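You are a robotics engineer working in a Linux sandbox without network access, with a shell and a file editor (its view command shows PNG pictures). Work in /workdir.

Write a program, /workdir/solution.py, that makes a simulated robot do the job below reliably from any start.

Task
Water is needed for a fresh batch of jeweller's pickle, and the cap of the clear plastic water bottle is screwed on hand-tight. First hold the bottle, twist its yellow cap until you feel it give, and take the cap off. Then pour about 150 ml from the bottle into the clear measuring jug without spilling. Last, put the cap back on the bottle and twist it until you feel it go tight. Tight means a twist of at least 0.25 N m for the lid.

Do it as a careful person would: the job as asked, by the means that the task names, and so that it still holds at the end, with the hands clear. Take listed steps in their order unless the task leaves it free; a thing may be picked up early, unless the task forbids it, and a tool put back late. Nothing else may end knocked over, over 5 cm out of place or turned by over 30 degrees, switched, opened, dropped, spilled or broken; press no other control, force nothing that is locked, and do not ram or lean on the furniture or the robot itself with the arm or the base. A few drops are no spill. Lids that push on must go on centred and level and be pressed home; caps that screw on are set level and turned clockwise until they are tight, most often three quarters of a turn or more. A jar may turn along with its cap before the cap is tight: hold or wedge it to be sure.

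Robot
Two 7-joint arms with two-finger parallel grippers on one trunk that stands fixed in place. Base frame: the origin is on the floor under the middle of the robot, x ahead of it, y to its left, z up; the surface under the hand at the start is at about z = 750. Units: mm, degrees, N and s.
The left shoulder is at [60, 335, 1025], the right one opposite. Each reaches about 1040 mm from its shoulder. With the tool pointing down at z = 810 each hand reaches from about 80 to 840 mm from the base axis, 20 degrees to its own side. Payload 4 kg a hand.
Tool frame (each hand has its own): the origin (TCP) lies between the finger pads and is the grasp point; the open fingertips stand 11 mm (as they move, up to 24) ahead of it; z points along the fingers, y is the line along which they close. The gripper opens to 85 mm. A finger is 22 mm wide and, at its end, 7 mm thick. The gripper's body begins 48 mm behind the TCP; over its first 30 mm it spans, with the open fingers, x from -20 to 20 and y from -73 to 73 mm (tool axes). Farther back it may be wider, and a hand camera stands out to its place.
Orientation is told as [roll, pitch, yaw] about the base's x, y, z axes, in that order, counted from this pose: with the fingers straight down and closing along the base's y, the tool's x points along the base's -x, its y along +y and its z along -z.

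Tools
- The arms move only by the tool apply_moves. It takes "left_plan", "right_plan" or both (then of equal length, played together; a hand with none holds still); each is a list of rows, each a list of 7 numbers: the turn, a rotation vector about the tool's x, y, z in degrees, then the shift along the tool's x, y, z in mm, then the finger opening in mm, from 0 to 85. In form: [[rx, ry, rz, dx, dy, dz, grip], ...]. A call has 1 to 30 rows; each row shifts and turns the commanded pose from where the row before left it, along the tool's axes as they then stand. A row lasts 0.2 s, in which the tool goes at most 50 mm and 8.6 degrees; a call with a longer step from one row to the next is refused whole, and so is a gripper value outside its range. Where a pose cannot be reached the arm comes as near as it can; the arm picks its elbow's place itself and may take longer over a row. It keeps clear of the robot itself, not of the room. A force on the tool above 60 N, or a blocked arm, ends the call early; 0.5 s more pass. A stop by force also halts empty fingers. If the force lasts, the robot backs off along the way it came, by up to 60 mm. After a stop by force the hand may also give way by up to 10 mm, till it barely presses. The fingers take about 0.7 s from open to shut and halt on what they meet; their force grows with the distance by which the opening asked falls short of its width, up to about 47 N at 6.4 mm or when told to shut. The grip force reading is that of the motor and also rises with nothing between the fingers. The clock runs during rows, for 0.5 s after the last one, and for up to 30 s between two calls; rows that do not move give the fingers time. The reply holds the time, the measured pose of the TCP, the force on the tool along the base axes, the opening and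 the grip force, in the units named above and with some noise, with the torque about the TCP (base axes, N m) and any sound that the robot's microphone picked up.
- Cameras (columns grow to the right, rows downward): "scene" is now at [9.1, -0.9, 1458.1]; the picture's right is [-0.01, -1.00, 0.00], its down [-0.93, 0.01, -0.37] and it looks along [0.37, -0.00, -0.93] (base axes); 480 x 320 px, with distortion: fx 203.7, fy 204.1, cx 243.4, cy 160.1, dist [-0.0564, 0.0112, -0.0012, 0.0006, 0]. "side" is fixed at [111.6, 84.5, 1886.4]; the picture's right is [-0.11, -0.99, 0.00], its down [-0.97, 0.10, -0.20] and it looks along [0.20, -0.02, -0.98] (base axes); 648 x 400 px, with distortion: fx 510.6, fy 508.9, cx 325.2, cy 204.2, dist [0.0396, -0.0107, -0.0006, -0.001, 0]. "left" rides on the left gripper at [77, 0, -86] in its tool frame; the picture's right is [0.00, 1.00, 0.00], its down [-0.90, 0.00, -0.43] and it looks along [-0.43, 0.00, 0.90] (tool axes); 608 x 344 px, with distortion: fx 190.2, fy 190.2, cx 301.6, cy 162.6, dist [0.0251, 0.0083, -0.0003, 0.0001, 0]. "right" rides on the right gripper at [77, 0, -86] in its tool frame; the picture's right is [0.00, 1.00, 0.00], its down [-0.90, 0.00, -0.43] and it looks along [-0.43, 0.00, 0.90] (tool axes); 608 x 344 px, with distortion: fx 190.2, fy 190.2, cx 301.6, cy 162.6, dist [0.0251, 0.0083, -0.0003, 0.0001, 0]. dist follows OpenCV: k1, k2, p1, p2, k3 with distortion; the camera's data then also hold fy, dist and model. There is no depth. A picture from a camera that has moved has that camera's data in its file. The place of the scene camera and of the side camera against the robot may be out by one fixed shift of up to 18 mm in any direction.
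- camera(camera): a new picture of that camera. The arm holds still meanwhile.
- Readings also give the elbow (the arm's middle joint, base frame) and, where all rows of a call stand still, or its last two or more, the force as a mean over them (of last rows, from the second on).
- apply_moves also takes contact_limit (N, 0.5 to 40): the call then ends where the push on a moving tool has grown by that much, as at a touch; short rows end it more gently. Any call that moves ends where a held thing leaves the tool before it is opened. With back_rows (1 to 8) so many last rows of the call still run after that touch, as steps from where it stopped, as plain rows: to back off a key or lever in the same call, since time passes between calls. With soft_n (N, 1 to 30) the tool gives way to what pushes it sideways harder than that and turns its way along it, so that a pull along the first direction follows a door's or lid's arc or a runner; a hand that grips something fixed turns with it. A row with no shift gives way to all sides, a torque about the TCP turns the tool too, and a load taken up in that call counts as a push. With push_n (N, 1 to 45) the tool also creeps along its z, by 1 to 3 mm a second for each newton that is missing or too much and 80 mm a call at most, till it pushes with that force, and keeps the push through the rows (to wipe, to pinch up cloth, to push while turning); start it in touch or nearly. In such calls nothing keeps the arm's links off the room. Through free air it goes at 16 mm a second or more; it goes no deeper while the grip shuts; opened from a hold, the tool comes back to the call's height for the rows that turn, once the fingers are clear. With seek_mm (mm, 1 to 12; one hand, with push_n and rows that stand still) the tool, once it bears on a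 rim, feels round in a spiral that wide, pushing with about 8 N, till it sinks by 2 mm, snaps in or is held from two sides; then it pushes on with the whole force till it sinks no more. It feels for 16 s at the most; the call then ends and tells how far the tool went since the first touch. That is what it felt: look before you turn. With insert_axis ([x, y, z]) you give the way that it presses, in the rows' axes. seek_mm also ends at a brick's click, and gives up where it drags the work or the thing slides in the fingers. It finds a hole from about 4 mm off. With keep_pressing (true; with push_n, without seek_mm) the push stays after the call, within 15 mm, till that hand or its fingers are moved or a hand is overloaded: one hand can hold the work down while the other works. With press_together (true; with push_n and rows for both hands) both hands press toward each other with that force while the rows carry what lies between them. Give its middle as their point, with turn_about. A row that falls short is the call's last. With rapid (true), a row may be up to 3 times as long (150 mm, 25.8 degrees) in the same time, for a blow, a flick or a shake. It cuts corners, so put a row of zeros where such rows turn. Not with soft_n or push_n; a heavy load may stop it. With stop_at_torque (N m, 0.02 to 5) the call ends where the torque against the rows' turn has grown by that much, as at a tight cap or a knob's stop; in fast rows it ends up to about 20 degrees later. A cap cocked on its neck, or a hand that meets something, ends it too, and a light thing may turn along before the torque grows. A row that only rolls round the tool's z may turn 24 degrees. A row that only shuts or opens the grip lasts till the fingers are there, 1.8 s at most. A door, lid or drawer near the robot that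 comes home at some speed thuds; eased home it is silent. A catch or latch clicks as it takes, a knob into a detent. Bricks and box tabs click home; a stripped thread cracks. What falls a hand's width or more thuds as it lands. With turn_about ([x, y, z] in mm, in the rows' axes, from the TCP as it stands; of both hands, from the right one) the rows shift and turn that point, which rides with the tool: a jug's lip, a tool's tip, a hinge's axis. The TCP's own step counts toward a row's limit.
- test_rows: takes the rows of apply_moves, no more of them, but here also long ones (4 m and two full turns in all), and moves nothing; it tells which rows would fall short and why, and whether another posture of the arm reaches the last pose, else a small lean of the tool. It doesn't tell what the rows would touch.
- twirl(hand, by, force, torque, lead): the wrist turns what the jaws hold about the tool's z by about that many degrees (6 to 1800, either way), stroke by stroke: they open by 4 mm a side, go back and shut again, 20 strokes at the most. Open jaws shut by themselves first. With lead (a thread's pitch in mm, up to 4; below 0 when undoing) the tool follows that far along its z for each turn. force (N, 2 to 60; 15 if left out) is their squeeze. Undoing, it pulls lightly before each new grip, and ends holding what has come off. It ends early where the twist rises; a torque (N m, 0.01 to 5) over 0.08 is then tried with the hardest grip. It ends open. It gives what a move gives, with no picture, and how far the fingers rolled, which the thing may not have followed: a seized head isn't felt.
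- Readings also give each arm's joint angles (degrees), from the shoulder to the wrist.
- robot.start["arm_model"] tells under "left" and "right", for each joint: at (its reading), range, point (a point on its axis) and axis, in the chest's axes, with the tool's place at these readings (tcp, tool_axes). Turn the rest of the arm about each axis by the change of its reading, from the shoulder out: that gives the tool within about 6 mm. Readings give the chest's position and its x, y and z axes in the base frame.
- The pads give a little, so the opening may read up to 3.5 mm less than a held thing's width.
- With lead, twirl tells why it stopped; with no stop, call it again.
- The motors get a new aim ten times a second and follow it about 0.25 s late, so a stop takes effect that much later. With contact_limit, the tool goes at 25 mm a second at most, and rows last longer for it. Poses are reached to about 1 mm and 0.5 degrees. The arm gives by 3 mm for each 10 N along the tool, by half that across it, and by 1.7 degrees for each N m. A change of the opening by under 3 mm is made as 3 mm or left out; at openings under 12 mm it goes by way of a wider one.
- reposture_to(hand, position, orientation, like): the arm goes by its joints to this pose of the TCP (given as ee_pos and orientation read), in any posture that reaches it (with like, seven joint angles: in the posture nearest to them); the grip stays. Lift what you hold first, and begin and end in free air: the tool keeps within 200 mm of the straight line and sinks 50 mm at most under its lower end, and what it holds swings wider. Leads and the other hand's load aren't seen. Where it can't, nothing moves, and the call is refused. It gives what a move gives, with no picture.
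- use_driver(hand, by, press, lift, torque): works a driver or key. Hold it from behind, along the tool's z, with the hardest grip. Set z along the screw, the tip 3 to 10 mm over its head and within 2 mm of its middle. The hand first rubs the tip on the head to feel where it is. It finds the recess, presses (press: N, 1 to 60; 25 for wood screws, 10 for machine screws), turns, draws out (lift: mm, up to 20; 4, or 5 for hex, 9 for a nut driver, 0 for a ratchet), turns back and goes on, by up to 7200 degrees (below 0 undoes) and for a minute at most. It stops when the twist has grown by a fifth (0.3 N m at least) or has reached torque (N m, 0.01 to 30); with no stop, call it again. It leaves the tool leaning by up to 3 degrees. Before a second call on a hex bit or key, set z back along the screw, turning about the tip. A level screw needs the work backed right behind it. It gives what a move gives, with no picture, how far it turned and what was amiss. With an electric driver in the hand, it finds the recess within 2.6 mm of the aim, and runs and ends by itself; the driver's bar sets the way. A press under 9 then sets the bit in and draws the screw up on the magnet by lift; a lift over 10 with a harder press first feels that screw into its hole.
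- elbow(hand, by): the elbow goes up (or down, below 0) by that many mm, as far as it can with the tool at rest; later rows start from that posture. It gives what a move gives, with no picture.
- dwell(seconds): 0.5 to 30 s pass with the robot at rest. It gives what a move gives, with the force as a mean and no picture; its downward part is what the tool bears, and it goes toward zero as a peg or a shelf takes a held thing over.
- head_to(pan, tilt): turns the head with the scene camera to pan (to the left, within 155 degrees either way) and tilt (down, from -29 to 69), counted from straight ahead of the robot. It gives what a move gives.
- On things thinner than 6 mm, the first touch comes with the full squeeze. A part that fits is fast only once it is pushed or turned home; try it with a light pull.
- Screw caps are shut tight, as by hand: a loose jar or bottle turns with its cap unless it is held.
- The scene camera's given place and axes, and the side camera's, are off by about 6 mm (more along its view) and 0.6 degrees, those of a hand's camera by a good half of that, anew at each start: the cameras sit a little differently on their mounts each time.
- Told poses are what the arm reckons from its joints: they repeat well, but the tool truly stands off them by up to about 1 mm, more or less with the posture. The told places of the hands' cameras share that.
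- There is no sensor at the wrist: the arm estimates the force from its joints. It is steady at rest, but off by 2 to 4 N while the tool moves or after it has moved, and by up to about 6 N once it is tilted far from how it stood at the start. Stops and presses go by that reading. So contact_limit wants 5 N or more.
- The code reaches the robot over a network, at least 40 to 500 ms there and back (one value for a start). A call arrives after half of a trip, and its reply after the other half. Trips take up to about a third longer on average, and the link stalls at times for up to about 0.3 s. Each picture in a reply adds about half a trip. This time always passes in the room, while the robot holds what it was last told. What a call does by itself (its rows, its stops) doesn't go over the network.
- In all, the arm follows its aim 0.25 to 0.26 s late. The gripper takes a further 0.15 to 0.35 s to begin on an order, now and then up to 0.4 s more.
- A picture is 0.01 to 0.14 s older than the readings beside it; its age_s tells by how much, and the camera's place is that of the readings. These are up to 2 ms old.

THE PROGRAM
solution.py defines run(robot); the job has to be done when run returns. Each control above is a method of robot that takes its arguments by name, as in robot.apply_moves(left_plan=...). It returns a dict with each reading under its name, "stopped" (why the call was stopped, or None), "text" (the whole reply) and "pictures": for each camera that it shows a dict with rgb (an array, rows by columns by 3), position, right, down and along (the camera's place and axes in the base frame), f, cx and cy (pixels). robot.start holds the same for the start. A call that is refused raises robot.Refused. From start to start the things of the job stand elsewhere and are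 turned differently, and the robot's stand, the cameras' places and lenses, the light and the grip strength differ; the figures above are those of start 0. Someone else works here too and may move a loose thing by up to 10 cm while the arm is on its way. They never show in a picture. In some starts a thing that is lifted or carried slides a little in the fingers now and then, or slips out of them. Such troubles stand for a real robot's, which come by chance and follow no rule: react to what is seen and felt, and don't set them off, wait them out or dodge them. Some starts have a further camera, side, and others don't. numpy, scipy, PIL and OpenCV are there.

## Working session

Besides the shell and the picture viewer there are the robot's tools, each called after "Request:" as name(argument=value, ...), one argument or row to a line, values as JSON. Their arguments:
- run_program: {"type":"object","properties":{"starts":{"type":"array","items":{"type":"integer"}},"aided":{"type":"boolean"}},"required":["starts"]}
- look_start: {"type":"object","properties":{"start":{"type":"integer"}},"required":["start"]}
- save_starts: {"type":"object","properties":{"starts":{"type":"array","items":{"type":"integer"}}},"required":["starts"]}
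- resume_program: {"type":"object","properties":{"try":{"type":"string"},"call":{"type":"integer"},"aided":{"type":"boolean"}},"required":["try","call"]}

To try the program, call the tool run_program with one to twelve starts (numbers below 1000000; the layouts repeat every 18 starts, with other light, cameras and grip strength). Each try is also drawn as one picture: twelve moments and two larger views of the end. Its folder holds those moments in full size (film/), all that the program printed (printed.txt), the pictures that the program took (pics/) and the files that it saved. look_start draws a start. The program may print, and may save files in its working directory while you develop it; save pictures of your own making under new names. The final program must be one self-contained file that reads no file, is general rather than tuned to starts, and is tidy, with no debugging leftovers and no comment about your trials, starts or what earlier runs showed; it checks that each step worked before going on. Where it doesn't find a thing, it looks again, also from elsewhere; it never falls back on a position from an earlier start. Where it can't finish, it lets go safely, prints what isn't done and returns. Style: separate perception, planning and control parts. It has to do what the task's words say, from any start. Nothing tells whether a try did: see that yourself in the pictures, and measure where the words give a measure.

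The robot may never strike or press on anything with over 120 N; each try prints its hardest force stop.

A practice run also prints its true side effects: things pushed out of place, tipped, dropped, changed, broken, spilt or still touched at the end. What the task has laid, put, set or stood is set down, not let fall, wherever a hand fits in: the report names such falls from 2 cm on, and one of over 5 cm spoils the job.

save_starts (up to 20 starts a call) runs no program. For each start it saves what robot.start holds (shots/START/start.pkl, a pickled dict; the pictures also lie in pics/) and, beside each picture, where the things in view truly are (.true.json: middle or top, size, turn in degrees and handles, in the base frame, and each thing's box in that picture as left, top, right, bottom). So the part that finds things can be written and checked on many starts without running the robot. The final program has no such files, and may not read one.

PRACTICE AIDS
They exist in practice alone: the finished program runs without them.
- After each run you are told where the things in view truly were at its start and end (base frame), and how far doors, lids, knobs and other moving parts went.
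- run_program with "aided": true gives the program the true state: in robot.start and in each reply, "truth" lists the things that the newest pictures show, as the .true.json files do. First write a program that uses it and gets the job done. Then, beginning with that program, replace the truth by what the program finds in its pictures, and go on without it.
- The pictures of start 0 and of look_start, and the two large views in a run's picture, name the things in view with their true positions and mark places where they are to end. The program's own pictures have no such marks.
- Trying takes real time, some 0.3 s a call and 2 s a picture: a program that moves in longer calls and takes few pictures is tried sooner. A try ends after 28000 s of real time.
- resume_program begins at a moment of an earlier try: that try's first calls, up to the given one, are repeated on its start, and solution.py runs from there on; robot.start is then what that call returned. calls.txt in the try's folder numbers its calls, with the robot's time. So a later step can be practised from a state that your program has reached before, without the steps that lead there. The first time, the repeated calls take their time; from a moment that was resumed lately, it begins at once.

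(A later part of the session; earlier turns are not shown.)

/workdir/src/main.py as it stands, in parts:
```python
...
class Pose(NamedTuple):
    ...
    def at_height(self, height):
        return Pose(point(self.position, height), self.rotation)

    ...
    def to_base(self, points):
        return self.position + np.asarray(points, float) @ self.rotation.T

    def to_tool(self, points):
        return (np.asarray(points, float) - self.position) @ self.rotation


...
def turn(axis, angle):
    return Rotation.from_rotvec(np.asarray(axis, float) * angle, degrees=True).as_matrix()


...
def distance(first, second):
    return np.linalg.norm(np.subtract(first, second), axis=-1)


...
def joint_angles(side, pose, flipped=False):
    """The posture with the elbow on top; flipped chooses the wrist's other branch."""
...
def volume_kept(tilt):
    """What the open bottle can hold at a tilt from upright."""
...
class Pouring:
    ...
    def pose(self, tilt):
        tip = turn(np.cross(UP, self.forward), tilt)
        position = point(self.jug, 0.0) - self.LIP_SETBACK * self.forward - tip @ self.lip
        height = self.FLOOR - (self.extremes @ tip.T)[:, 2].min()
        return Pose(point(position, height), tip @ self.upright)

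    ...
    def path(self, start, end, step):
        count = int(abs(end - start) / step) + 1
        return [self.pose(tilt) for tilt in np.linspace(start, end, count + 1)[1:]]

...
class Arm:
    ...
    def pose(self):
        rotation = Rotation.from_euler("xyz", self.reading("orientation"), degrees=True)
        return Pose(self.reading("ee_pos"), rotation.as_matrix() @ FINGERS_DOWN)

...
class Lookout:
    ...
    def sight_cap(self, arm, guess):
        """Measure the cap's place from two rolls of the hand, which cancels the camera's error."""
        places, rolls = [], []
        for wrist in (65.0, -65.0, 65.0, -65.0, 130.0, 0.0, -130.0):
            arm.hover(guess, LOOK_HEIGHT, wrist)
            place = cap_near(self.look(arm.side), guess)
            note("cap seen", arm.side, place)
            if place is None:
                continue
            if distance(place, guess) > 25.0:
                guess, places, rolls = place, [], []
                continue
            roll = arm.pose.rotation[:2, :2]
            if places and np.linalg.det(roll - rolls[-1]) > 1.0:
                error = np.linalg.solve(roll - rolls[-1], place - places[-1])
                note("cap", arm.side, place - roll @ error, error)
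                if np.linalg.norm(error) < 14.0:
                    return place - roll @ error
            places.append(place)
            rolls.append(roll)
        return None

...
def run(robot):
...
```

Request:
run_program(
  starts=[4,8,9,10,11,22],
  aided=true,
)

```text
start 4: the program ran to its end; ended at 376 s after 105 calls; force stops 0; side effects: none; picture: runs/012_start4/film.png
truly, at the start (base frame, mm): water bottle middle [215.0, 186.0, 856.0], turned -17.0 degrees; measuring jug middle [248.0, -26.0, 822.0], turned 99.0 degrees; lid middle [215.0, 186.0, 960.0], turned -17.0 degrees; butane can middle [413.0, 450.0, 833.0], turned 90.0 degrees; lilac case lid middle [522.0, 154.0, 822.0], turned to -0.0 degrees (shut 0.0, open 105.0); steel heat shield middle [538.0, 5.0, 785.0], turned 90.0 degrees; lilac case middle [521.0, 154.0, 784.0], turned 90.0 degrees; ring cone middle [433.0, 550.0, 789.0], turned 90.0 degrees; third hand swivel middle [640.0, -21.0, 818.0], turned to 0.0 degrees (shut -80.0, open 80.0); torch igniter button middle [665.0, 325.0, 897.0], slid to -0.0 (shut 0.0, open 5.0); quench bowl middle [555.0, -125.0, 773.0], turned 90.0 degrees; third hand arm middle [660.0, -51.0, 818.0], turned to 0.0 degrees (shut -25.0, open 50.0); torch gas knob middle [665.0, 350.0, 875.0], turned to 0.0 degrees (shut 0.0, open 120.0); third hand jaw middle [670.0, -89.0, 826.0], turned to -0.0 degrees (shut 0.0, open 10.0); third hand stand middle [640.0, -21.0, 781.0], turned 90.0 degrees; vice jaw middle [574.0, 690.0, 803.0], slid to 0.0 (shut 0.0, open 38.0)
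truly, at the end (base frame, mm): water bottle middle [215.0, 186.0, 856.0], turned -17.0 degrees; measuring jug middle [248.0, -26.0, 822.0], turned 99.0 degrees; butane can middle [413.0, 450.0, 833.0], turned 90.0 degrees; torch igniter button middle [665.0, 325.0, 897.0], slid to -0.0 (shut 0.0, open 5.0); torch gas knob middle [665.0, 350.0, 875.0], turned to 0.0 degrees (shut 0.0, open 120.0); ring cone middle [433.0, 550.0, 789.0], turned 90.0 degrees; butane blowtorch middle [665.0, 310.0, 821.0], turned 90.0 degrees; wide silver ring middle [690.0, 430.0, 760.0], turned 90.0 degrees; silver ingot middle [690.0, 480.0, 760.0], turned 170.0 degrees; vice jaw middle [574.0, 690.0, 803.0], slid to 0.0 (shut 0.0, open 38.0); silver disc middle [687.0, 525.0, 755.0], turned 90.0 degrees; lilac case lid middle [522.0, 154.0, 822.0], turned to -0.0 degrees (shut 0.0, open 105.0); felt tray middle [710.0, 480.0, 756.0], turned 90.0 degrees; narrow silver ring middle [735.0, 430.0, 756.0], turned 90.0 degrees; blackened silver ring middle [740.0, 462.0, 757.0], turned 90.0 degrees; flux brush middle [484.0, -239.0, 753.0], turned 94.0 degrees
truly, parts that move: lilac case lid turns from 0 (shut) to 105 (open) degrees: -0 at the start, -0 to -0 on the way, -0 at the end; third hand swivel turns from -80 (shut) to 80 (open) degrees: 0 at the start, 0 to 0 on the way, 0 at the end; torch igniter button slides from 0 (shut) to 5 (open) mm: -0 at the start, -0 to -0 on the way, -0 at the end; third hand arm turns from -25 (shut) to 50 (open) degrees: 0 at the start, 0 to 0 on the way, 0 at the end; torch gas knob turns from 0 (shut) to 120 (open) degrees: 0 at the start, 0 to 0 on the way, 0 at the end; third hand jaw turns from 0 (shut) to 10 (open) degrees: -0 at the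 start, -0 to -0 on the way, -0 at the end; vice jaw slides from 0 (shut) to 38 (open) mm: 0 at the start, 0 to 0 on the way, 0 at the end
Not done: the bottle was not found

start 8: the program ran to its end; ended at 374 s after 105 calls; force stops 0; side effects: none; picture: runs/012_start8/film.png
truly, at the start (base frame, mm): water bottle middle [265.0, 263.0, 856.0], turned 60.0 degrees; measuring jug middle [366.0, -328.0, 822.0], turned -94.0 degrees; lid middle [265.0, 263.0, 960.0], turned 60.0 degrees; butane can middle [480.0, 407.0, 833.0], turned 90.0 degrees; torch igniter button middle [665.0, 225.0, 897.0], slid to -0.0 (shut 0.0, open 5.0); torch gas knob middle [665.0, 250.0, 875.0], turned to 0.0 degrees (shut 0.0, open 120.0); lilac case lid middle [522.0, 53.0, 822.0], turned to -0.0 degrees (shut 0.0, open 105.0)
truly, at the end (base frame, mm): water bottle middle [265.0, 263.0, 856.0], turned 60.0 degrees; measuring jug middle [366.0, -328.0, 822.0], turned -94.0 degrees; torch igniter button middle [665.0, 225.0, 897.0], slid to -0.0 (shut 0.0, open 5.0); torch gas knob middle [665.0, 250.0, 875.0], turned to 0.0 degrees (shut 0.0, open 120.0); butane can middle [480.0, 407.0, 833.0], turned 90.0 degrees; butane blowtorch middle [665.0, 209.0, 821.0], turned 90.0 degrees; wide silver ring middle [690.0, 330.0, 760.0], turned 90.0 degrees; silver ingot middle [690.0, 380.0, 760.0], turned 170.0 degrees; silver disc middle [687.0, 425.0, 755.0], turned 90.0 degrees; felt tray middle [710.0, 380.0, 756.0], turned 90.0 degrees; brush pot middle [510.0, -480.0, 792.0], turned 90.0 degrees; narrow silver ring middle [735.0, 330.0, 756.0], turned 90.0 degrees; blackened silver ring middle [740.0, 362.0, 757.0], turned 90.0 degrees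; bench lamp middle [610.0, -576.0, 985.0], turned 90.0 degrees; silver sheet middle [736.0, 420.0, 754.0], turned 96.0 degrees; ring cone middle [500.0, 507.0, 789.0], turned 90.0 degrees
truly, parts that move: torch igniter button slides from 0 (shut) to 5 (open) mm: -0 at the start, -0 to -0 on the way, -0 at the end; torch gas knob turns from 0 (shut) to 120 (open) degrees: 0 at the start, 0 to 0 on the way, 0 at the end; lilac case lid turns from 0 (shut) to 105 (open) degrees: -0 at the start, -0 to -0 on the way, -0 at the end; third hand jaw turns from 0 (shut) to 10 (open) degrees: -0 at the start, -0 to -0 on the way, -0 at the end; third hand swivel turns from -80 (shut) to 80 (open) degrees: 0 at the start, 0 to 0 on the way, 0 at the end; third hand arm turns from -25 (shut) to 50 (open) degrees: 0 at the start, 0 to 0 on the way, 0 at the end; lamp button slides from 0 (shut) to 3 (open) mm: -0 at the start, -0 to -0 on the way, -0 at the end; vice jaw slides from 0 (shut) to 38 (open) mm: 0 at the start, 0 to 0 on the way, 0 at the end
Not done: the bottle was not found

start 9: the program ran to its end; ended at 377 s after 105 calls; force stops 0; side effects: none; picture: runs/012_start9/film.png
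truly, at the start (base frame, mm): water bottle middle [384.0, 240.0, 856.0], turned 34.0 degrees; measuring jug middle [263.0, -344.0, 822.0], turned 20.0 degrees; lid middle [384.0, 240.0, 960.0], turned 34.0 degrees; butane can middle [405.0, 400.0, 833.0], turned 90.0 degrees; lilac case lid middle [522.0, 104.0, 822.0], turned to -0.0 degrees (shut 0.0, open 105.0); steel heat shield middle [539.0, -45.0, 785.0], turned 90.0 degrees; torch igniter button middle [665.0, 275.0, 897.0], slid to -0.0 (shut 0.0, open 5.0); torch gas knob middle [665.0, 300.0, 875.0], turned to 0.0 degrees (shut 0.0, open 120.0); lilac case middle [521.0, 104.0, 784.0], turned 90.0 degrees; third hand swivel middle [640.0, -71.0, 818.0], turned to 0.0 degrees (shut -80.0, open 80.0); third hand arm middle [660.0, -101.0, 818.0], turned to 0.0 degrees (shut -25.0, open 50.0)
truly, at the end (base frame, mm): water bottle middle [384.0, 240.0, 856.0], turned 34.0 degrees; measuring jug middle [263.0, -344.0, 822.0], turned 20.0 degrees; torch igniter button middle [665.0, 275.0, 897.0], slid to -0.0 (shut 0.0, open 5.0); torch gas knob middle [665.0, 300.0, 875.0], turned to 0.0 degrees (shut 0.0, open 120.0); lid middle [384.0, 240.0, 960.0], turned 34.0 degrees; butane blowtorch middle [665.0, 260.0, 821.0], turned 90.0 degrees; butane can middle [405.0, 400.0, 833.0], turned 90.0 degrees; lilac case lid middle [522.0, 104.0, 822.0], turned to -0.0 degrees (shut 0.0, open 105.0); wide silver ring middle [690.0, 380.0, 760.0], turned 90.0 degrees; lilac case middle [521.0, 104.0, 784.0], turned 90.0 degrees; silver ingot middle [690.0, 430.0, 760.0], turned 170.0 degrees; narrow silver ring middle [735.0, 380.0, 756.0], turned 90.0 degrees; felt tray middle [710.0, 430.0, 756.0], turned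 90.0 degrees; blackened silver ring middle [740.0, 412.0, 757.0], turned 90.0 degrees; silver disc middle [687.0, 475.0, 755.0], turned 90.0 degrees; bench lamp middle [610.0, -526.0, 985.0], turned 90.0 degrees
truly, parts that move: lilac case lid turns from 0 (shut) to 105 (open) degrees: -0 at the start, -0 to -0 on the way, -0 at the end; torch igniter button slides from 0 (shut) to 5 (open) mm: -0 at the start, -0 to -0 on the way, -0 at the end; torch gas knob turns from 0 (shut) to 120 (open) degrees: 0 at the start, 0 to 0 on the way, 0 at the end; third hand swivel turns from -80 (shut) to 80 (open) degrees: 0 at the start, 0 to 0 on the way, 0 at the end; third hand arm turns from -25 (shut) to 50 (open) degrees: 0 at the start, 0 to 0 on the way, 0 at the end; lamp button slides from 0 (shut) to 3 (open) mm: -0 at the start, -0 to -0 on the way, -0 at the end; vice jaw slides from 0 (shut) to 38 (open) mm: 0 at the start, 0 to 0 on the way, 0 at the end
Not done: the bottle was not found

start 10: the program ran to its end; ended at 407 s after 105 calls; force stops 0; side effects: none; picture: runs/012_start10/film.png
truly, at the start (base frame, mm): water bottle middle [281.0, 185.0, 856.0], turned -121.0 degrees; measuring jug middle [288.0, -413.0, 822.0], turned -18.0 degrees; lid middle [281.0, 185.0, 960.0], turned -121.0 degrees; torch igniter button middle [665.0, 225.0, 897.0], slid to -0.0 (shut 0.0, open 5.0); lilac case lid middle [522.0, 53.0, 822.0], turned to -0.0 degrees (shut 0.0, open 105.0); butane can middle [545.0, 350.0, 833.0], turned 90.0 degrees; torch gas knob middle [665.0, 250.0, 875.0], turned to 0.0 degrees (shut 0.0, open 120.0); lilac case middle [522.0, 53.0, 784.0], turned 90.0 degrees; butane blowtorch middle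 [665.0, 209.0, 821.0], turned 90.0 degrees; steel heat shield middle [539.0, -95.0, 785.0], turned 90.0 degrees; ring cone middle [565.0, 450.0, 789.0], turned 90.0 degrees
truly, at the end (base frame, mm): water bottle middle [281.0, 185.0, 856.0], turned -121.0 degrees; measuring jug middle [288.0, -413.0, 822.0], turned -18.0 degrees; torch igniter button middle [665.0, 225.0, 897.0], slid to -0.0 (shut 0.0, open 5.0); torch gas knob middle [665.0, 250.0, 875.0], turned to 0.0 degrees (shut 0.0, open 120.0); butane can middle [545.0, 350.0, 833.0], turned 90.0 degrees; butane blowtorch middle [665.0, 209.0, 821.0], turned 90.0 degrees; lid middle [281.0, 185.0, 960.0], turned -121.0 degrees; lilac case lid middle [522.0, 53.0, 822.0], turned to -0.0 degrees (shut 0.0, open 105.0); wide silver ring middle [690.0, 330.0, 760.0], turned 90.0 degrees; silver ingot middle [690.0, 380.0, 760.0], turned 170.0 degrees; ring cone middle [565.0, 450.0, 789.0], turned 90.0 degrees; narrow silver ring middle [735.0, 330.0, 756.0], turned 90.0 degrees; felt tray middle [710.0, 380.0, 756.0], turned 90.0 degrees; blackened silver ring middle [740.0, 362.0, 757.0], turned 90.0 degrees; silver disc middle [687.0, 425.0, 755.0], turned 90.0 degrees; lilac case middle [522.0, 53.0, 784.0], turned 90.0 degrees
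truly, parts that move: torch igniter button slides from 0 (shut) to 5 (open) mm: -0 at the start, -0 to -0 on the way, -0 at the end; lilac case lid turns from 0 (shut) to 105 (open) degrees: -0 at the start, -0 to -0 on the way, -0 at the end; torch gas knob turns from 0 (shut) to 120 (open) degrees: 0 at the start, 0 to 0 on the way, 0 at the end; vice jaw slides from 0 (shut) to 38 (open) mm: 0 at the start, 0 to 0 on the way, 0 at the end
Not done: the bottle was not found

start 11: the program ran to its end; ended at 382 s after 105 calls; force stops 0; side effects: none; picture: runs/012_start11/film.png
truly, at the start (base frame, mm): water bottle middle [433.0, 112.0, 856.0], turned 22.0 degrees; measuring jug middle [353.0, -286.0, 822.0], turned 151.0 degrees; lid middle [433.0, 112.0, 960.0], turned 22.0 degrees; steel heat shield middle [589.0, -45.0, 785.0], turned 90.0 degrees; quench bowl middle [605.0, -175.0, 773.0], turned 90.0 degrees; flux brush middle [534.0, -289.0, 753.0], turned 94.0 degrees; third hand swivel middle [690.0, -71.0, 818.0], turned to 0.0 degrees (shut -80.0, open 80.0); third hand jaw middle [720.0, -139.0, 826.0], turned to -0.0 degrees (shut 0.0, open 10.0); third hand arm middle [710.0, -101.0, 818.0], turned to 0.0 degrees (shut -25.0, open 50.0); lilac case lid middle [572.0, 103.0, 822.0], turned to -0.0 degrees (shut 0.0, open 105.0); flux dish middle [620.0, -300.0, 760.0], turned 90.0 degrees
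truly, at the end (base frame, mm): water bottle middle [433.0, 112.0, 856.0], turned 22.0 degrees; measuring jug middle [353.0, -286.0, 822.0], turned 151.0 degrees; torch igniter button middle [715.0, 275.0, 897.0], slid to -0.0 (shut 0.0, open 5.0); torch gas knob middle [715.0, 300.0, 875.0], turned to 0.0 degrees (shut 0.0, open 120.0); butane blowtorch middle [715.0, 259.0, 821.0], turned 90.0 degrees; butane can middle [456.0, 400.0, 833.0], turned 90.0 degrees; wide silver ring middle [740.0, 380.0, 760.0], turned 90.0 degrees; silver ingot middle [740.0, 430.0, 760.0], turned 170.0 degrees; silver disc middle [737.0, 475.0, 755.0], turned 90.0 degrees; felt tray middle [760.0, 430.0, 756.0], turned 90.0 degrees; narrow silver ring middle [785.0, 380.0, 756.0], turned 90.0 degrees; blackened silver ring middle [790.0, 412.0, 757.0], turned 90.0 degrees; silver sheet middle [786.0, 470.0, 754.0], turned 96.0 degrees; ring cone middle [476.0, 500.0, 789.0], turned 90.0 degrees; sponge middle [750.0, 560.0, 766.0]; vice jaw middle [624.0, 640.0, 803.0], slid to 0.0 (shut 0.0, open 38.0)
truly, parts that move: third hand swivel turns from -80 (shut) to 80 (open) degrees: 0 at the start, 0 to 0 on the way, 0 at the end; third hand jaw turns from 0 (shut) to 10 (open) degrees: -0 at the start, -0 to -0 on the way, -0 at the end; third hand arm turns from -25 (shut) to 50 (open) degrees: 0 at the start, 0 to 0 on the way, 0 at the end; lilac case lid turns from 0 (shut) to 105 (open) degrees: -0 at the start, -0 to -0 on the way, -0 at the end; lamp button slides from 0 (shut) to 3 (open) mm: -0 at the start, -0 to -0 on the way, -0 at the end; torch igniter button slides from 0 (shut) to 5 (open) mm: -0 at the start, -0 to -0 on the way, -0 at the end; torch gas knob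 turns from 0 (shut) to 120 (open) degrees: 0 at the start, 0 to 0 on the way, 0 at the end; vice jaw slides from 0 (shut) to 38 (open) mm: 0 at the start, 0 to 0 on the way, 0 at the end
Not done: the bottle was not found

start 22: the program ran to its end; ended at 371 s after 105 calls; force stops 0; side effects: none; picture: runs/012_start22/film.png
truly, at the start (base frame, mm): water bottle middle [215.0, 186.0, 856.0], turned -17.0 degrees; measuring jug middle [248.0, -26.0, 822.0], turned 99.0 degrees; lid middle [215.0, 186.0, 960.0], turned -17.0 degrees; butane can middle [413.0, 450.0, 833.0], turned 90.0 degrees; ring cone middle [433.0, 550.0, 789.0], turned 90.0 degrees; lilac case lid middle [522.0, 154.0, 822.0], turned to -0.0 degrees (shut 0.0, open 105.0); torch igniter button middle [665.0, 325.0, 897.0], slid to -0.0 (shut 0.0, open 5.0); steel heat shield middle [538.0, 5.0, 785.0], turned 90.0 degrees; torch gas knob middle [665.0, 350.0, 875.0], turned to 0.0 degrees (shut 0.0, open 120.0); third hand swivel middle [640.0, -21.0, 818.0], turned to 0.0 degrees (shut -80.0, open 80.0); lilac case middle [521.0, 154.0, 784.0], turned 90.0 degrees; vice jaw middle [574.0, 690.0, 803.0], slid to 0.0 (shut 0.0, open 38.0); third hand arm middle [660.0, -51.0, 818.0], turned to 0.0 degrees (shut -25.0, open 50.0)
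truly, at the end (base frame, mm): water bottle middle [215.0, 186.0, 856.0], turned -17.0 degrees; measuring jug middle [248.0, -26.0, 822.0], turned 99.0 degrees; torch igniter button middle [665.0, 325.0, 897.0], slid to -0.0 (shut 0.0, open 5.0); torch gas knob middle [665.0, 350.0, 875.0], turned to 0.0 degrees (shut 0.0, open 120.0); butane blowtorch middle [665.0, 310.0, 821.0], turned 90.0 degrees; butane can middle [413.0, 450.0, 833.0], turned 90.0 degrees; wide silver ring middle [690.0, 430.0, 760.0], turned 90.0 degrees; silver ingot middle [690.0, 480.0, 760.0], turned 170.0 degrees; felt tray middle [710.0, 480.0, 756.0], turned 90.0 degrees; narrow silver ring middle [735.0, 430.0, 756.0], turned 90.0 degrees; silver disc middle [687.0, 525.0, 755.0], turned 90.0 degrees; blackened silver ring middle [740.0, 462.0, 757.0], turned 90.0 degrees; silver sheet middle [736.0, 520.0, 754.0], turned 96.0 degrees; sponge middle [700.0, 610.0, 766.0]; ring cone middle [433.0, 550.0, 789.0], turned 90.0 degrees; vice jaw middle [574.0, 690.0, 803.0], slid to 0.0 (shut 0.0, open 38.0)
truly, parts that move: lilac case lid turns from 0 (shut) to 105 (open) degrees: -0 at the start, -0 to -0 on the way, -0 at the end; torch igniter button slides from 0 (shut) to 5 (open) mm: -0 at the start, -0 to -0 on the way, -0 at the end; torch gas knob turns from 0 (shut) to 120 (open) degrees: 0 at the start, 0 to 0 on the way, 0 at the end; third hand swivel turns from -80 (shut) to 80 (open) degrees: 0 at the start, 0 to 0 on the way, 0 at the end; vice jaw slides from 0 (shut) to 38 (open) mm: 0 at the start, 0 to 0 on the way, 0 at the end; third hand arm turns from -25 (shut) to 50 (open) degrees: 0 at the start, 0 to 0 on the way, 0 at the end
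Not done: the bottle was not found
```

```bash
cd /workdir/src && sed -i 's/if places and np.linalg.det(roll - rolls\[-1\]) > 1.0:/if places and abs(np.linalg.det(roll - rolls[-1])) > 1.0:/' main.py && cd ../dev && cat > mock.py <<'E'
"""Kinematic mock with stubbed perception: checks the control logic only."""
import sys; sys.path.insert(0,'/workdir/src')
import numpy as np, main as M
from scipy.spatial.transform import Rotation as Rot
V='-v' in sys.argv
M.note=(lambda *a:print('   #',*a)) if V else (lambda *a:None)
class Robot:
    class Refused(Exception): pass
    def __init__(s,ev):
        s.ev=dict(ev); s.n=0; s.pose={'left':M.Pose(np.array([430,457,1141.]),M.FINGERS_DOWN),'right':M.Pose(np.array([372,-56,1160.]),M.FINGERS_DOWN)}
        s.w={'left':85.,'right':85.}; s.foot=np.array([300,150,750.]); s.jug=np.array([330,-200.]); s.held=None; s.cap='on'; s.thread=270.; s.vol=350.; s.injug=0; s.slide=np.zeros(3); s.capslide=0; s.tq=0; s.capxy=None; s.capup=True; s.seeks=0
        s.start=s.reply(); s.start['pictures']={'scene':s.pic()}
    def pic(s): return dict(rgb=np.zeros((4,4,3)),position=[0,0,1500],right=[0,-1,0],down=[-1,0,0],along=[0,0,-1],f=200,cx=2,cy=2)
    def reply(s,stopped=None):
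        r={'stopped':stopped,'text':''}
        for h,p in s.pose.items():
            r.update({h+'_ee_pos':p.position.tolist(),h+'_orientation':Rot.from_matrix(p.rotation@M.FINGERS_DOWN).as_euler('xyz',degrees=True).tolist(),h+'_width':s.w[h],h+'_moment':[0,0,s.tq*(1 if h=='right' else -1)],h+'_contact_force':[0,0,0],h+'_joint angles':M.joint_angles(h,p).tolist()})
        return r
    def fire(s,k):
        if s.ev.get(k): s.ev[k]-=1; V and print('  EVENT',k); return True
    def camera(s,camera): s.n+=1; return {'pictures':{camera:s.pic()}}
    def head_to(s,**k): return s.reply()
    def dwell(s,**k): return s.reply()
    def reposture_to(s,hand,position,orientation,like):
        s.n+=1; s.pose[hand]=M.Pose(np.array(position),Rot.from_euler('xyz',orientation,degrees=True).as_matrix()@M.FINGERS_DOWN)
        if hand=='left' and s.pose[hand].rotation[2,2]>-.5 and s.fire('bottle_moved'): s.foot+=(30,-50,0)
        if hand=='right' and s.cap=='hand':
            if s.fire('cap_slide'): s.capslide+=6
            if s.fire('cap_drop'): s.cap='table'; s.w['right']=0; s.capxy=s.foot[:2]+(40,-110); s.capup=not s.fire('cap_upside_down')
        return s.reply()
    def apply_moves(s,**k):
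        s.n+=1; h='left' if 'left_plan' in k else 'right'; rows=np.array(k[h+'_plan']); assert 1<=len(rows)<=30
        for r in rows:
            assert np.linalg.norm(r[3:6])<=50 and np.linalg.norm(r[:3])<=(24 if abs(r[:2]).max()<1e-9 else 8.6) and 0<=r[6]<=85,r
            old=s.pose[h]; p=s.pose[h]=M.Pose(old.to_base(r[3:6]),old.rotation@M.turn(r[:3],1.)); near=M.distance(p.position[:2],s.foot[:2])<10
            if r[6]>0:
                s.w[h]=r[6]; s.tq=0 if h=='right' else s.tq
                if h=='left' and s.held is not None: s.held=None; s.foot[2]=750; s.slide*=0
                if h=='right' and s.cap=='hand': s.cap='on' if near else 'table'; s.capxy=p.position[:2]; s.capslide=0
            elif s.w[h]>0 and not(h=='left' and s.held is not None) and s.w[h] not in(31.3,59.):
                if h=='left': s.w[h]=(31.3 if p.position[2]>950 else 59.) if near else 0; s.held=p.to_tool(s.foot) if near else None
                elif s.cap=='table' and M.distance(p.position[:2],s.capxy)<8 and p.position[2]<790: s.w[h]=31.3; s.cap='hand'; s.capslide=0
                else: s.w[h]=31.3 if near and s.cap=='on' else 0
            if h=='left' and s.held is not None:
                s.foot=p.to_base(s.held); t=np.degrees(np.arccos(np.clip(-(p.rotation@s.held)[2]/np.linalg.norm(s.held),-1,1)))
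                if s.foot[2]<749 and t<10: s.foot[2]=750; s.pose[h]=old; return s.reply('contact')
                if 30<t<40 and s.fire('jug_moved'): s.jug+=(-40,60)
                if 50<t<60 and s.fire('bottle_slide'): s.held+=p.rotation.T@(s.foot-p.position)/114*5
                if t>40 and s.cap!='on' and M.volume_kept(t-2.4)<s.vol:
                    lip=s.foot+212*(p.position-s.foot)/np.linalg.norm(s.held); d=s.vol-M.volume_kept(t-2.4); s.vol-=d; s.injug+=d*(M.distance(lip[:2],s.jug)<45)
            if h=='right' and s.w[h]==31.3:
                if s.cap=='hand' and near and p.position[2]+s.capslide<(985 if s.ev.get('rim') else 979)+(0 if s.capup else 10):
                    s.pose[h]=p.at_height((985 if s.ev.get('rim') else 979)+(0 if s.capup else 10)-s.capslide)
                    if 'contact_limit' in k: return s.reply('contact')
                if 'seek_mm' in k and s.capup and s.fire('rim'): s.pose[h]=p.at_height(979-s.capslide)
                if s.cap=='hand' and near and p.position[2]<983 and r[2]>1: s.cap='on'; s.thread=0
                if s.cap=='on':
                    s.thread+=r[2]; s.tq=max(0,s.thread-(100 if s.ev.get('cocked') and s.vol<350 else 270))*.08
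                    if s.thread<0 and s.vol<350: s.fire('cocked')
                    if s.tq>k.get('stop_at_torque',9): return s.reply('torque')
                    if p.position[2]>984 and r[5]<-1:
                        if s.thread>0: return s.reply('contact')
                        s.cap='hand'
        return s.reply()
def go(ev):
    R=Robot(ev)
    def cap_near(v,g,*a,**k):
        loose=any(x is getattr(M,'LOOSE_CAP',0) for x in (*a,*k.values())); p=(R.capxy if R.cap=='table' else None) if loose else (R.foot[:2] if R.cap=='on' else None)
        return None if p is None or M.distance(p,g)>170 else p.copy()
    M.cap_near=cap_near
    M.cap_candidates=lambda v,*a,**k:[] if R.ev.get('no_bottle') else [R.capxy+9] if R.cap=='table' else [R.foot[:2]+9]
    M.best_jug_place=lambda v,m,sp:(R.jug.copy(),.9) if (abs(R.jug-m)<=np.array(sp)+8).all() and not R.ev.get('no_jug') else (np.array(m,float),.2)
    M.cap_is_at=lambda v,p:M.distance(p,R.foot[:2])<15
    M.band_offset=lambda v,b,f,*a:R.foot-f+R.pose['left'].rotation@[2,1,3]
    M.water_level=lambda v,f:(2+R.vol/2.8274,.06 if not(R.vol<350 and R.fire('blind')) else 0.01)
    M.held_cap_depth=lambda v,p:12-R.capslide if R.cap=='hand' else None
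    M.TableMap=lambda *a:None
    M.plan_work_place=lambda t,b,j:(b+((0,-60) if R.fire('shift') else 0),-90.)
    for k,f in STUBS.items(): setattr(M,k,f(R))
    M.run(R)
    print(ev,'calls',R.n,'jug %.0f spilt %.0f'%(R.injug,350-R.vol-R.injug),'cap',R.cap,round(R.thread),'foot',R.foot.round(),'hands',[(round(p.position[2]),R.w[h]) for h,p in R.pose.items()],'unfired',[k for k,v in R.ev.items() if v])
STUBS={}
if __name__=='__main__':
    evs=[{a:1 for a in x.split('+')} for x in sys.argv[1:] if x!='-v'] or [{},{'shift':1},{'bottle_moved':1},{'jug_moved':1},{'jug_moved':2},{'bottle_slide':1},{'bottle_slide':5},{'cap_slide':1,'rim':1},{'blind':9},{'cocked':1},{'cap_drop':1},{'no_jug':1},{'no_bottle':1}]
    for ev in evs: go(ev)
E
python3 mock.py
```

```text
{} calls 101 jug 150 spilt 0 cap on 279 foot [300. 150. 750.] hands [(1130, np.float64(85.0)), (1080, np.float64(50.0))] unfired []
{'shift': 1} calls 127 jug 150 spilt 0 cap on 279 foot [300. 150. 750.] hands [(1050, np.float64(60.0)), (1080, np.float64(50.0))] unfired []
{'bottle_moved': 1} calls 131 jug 150 spilt 0 cap on 279 foot [300. 150. 750.] hands [(1050, np.float64(60.0)), (1080, np.float64(50.0))] unfired []
{'jug_moved': 1} calls 125 jug 150 spilt 0 cap on 279 foot [300. 150. 750.] hands [(1130, np.float64(85.0)), (1080, np.float64(50.0))] unfired []
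{'jug_moved': 2} calls 125 jug 150 spilt 0 cap on 279 foot [300. 150. 750.] hands [(1130, np.float64(85.0)), (1080, np.float64(50.0))] unfired []
{'bottle_slide': 1} calls 121 jug 150 spilt 0 cap on 279 foot [300. 150. 750.] hands [(1130, np.float64(85.0)), (1080, np.float64(50.0))] unfired []
{'bottle_slide': 5} calls 121 jug 150 spilt 0 cap on 279 foot [300. 150. 750.] hands [(1130, np.float64(85.0)), (1080, np.float64(50.0))] unfired []
{'cap_slide': 1, 'rim': 1} calls 108 jug 150 spilt 0 cap on 278 foot [300. 150. 750.] hands [(1130, np.float64(85.0)), (1080, np.float64(50.0))] unfired []
{'blind': 9} calls 117 jug 141 spilt 0 cap on 279 foot [300. 150. 750.] hands [(1130, np.float64(85.0)), (1080, np.float64(50.0))] unfired ['blind']
{'cocked': 1} calls 90 jug 150 spilt 0 cap on 109 foot [300. 150. 750.] hands [(1130, np.float64(85.0)), (1080, np.float64(50.0))] unfired ['cocked']
Not done: the cap has slipped out of the fingers
{'cap_drop': 1} calls 82 jug 150 spilt 0 cap table -120 foot [300. 150. 750.] hands [(1130, np.float64(85.0)), (1080, np.float64(50.0))] unfired []
Not done: the jug was not found
{'no_jug': 1} calls 30 jug 0 spilt 0 cap on 270 foot [300. 150. 750.] hands [(1141, 85.0), (1080, np.float64(50.0))] unfired ['no_jug']
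Not done: the bottle was not found
{'no_bottle': 1} calls 20 jug 0 spilt 0 cap on 270 foot [300. 150. 750.] hands [(1130, 85.0), (1080, np.float64(50.0))] unfired ['no_bottle']
```

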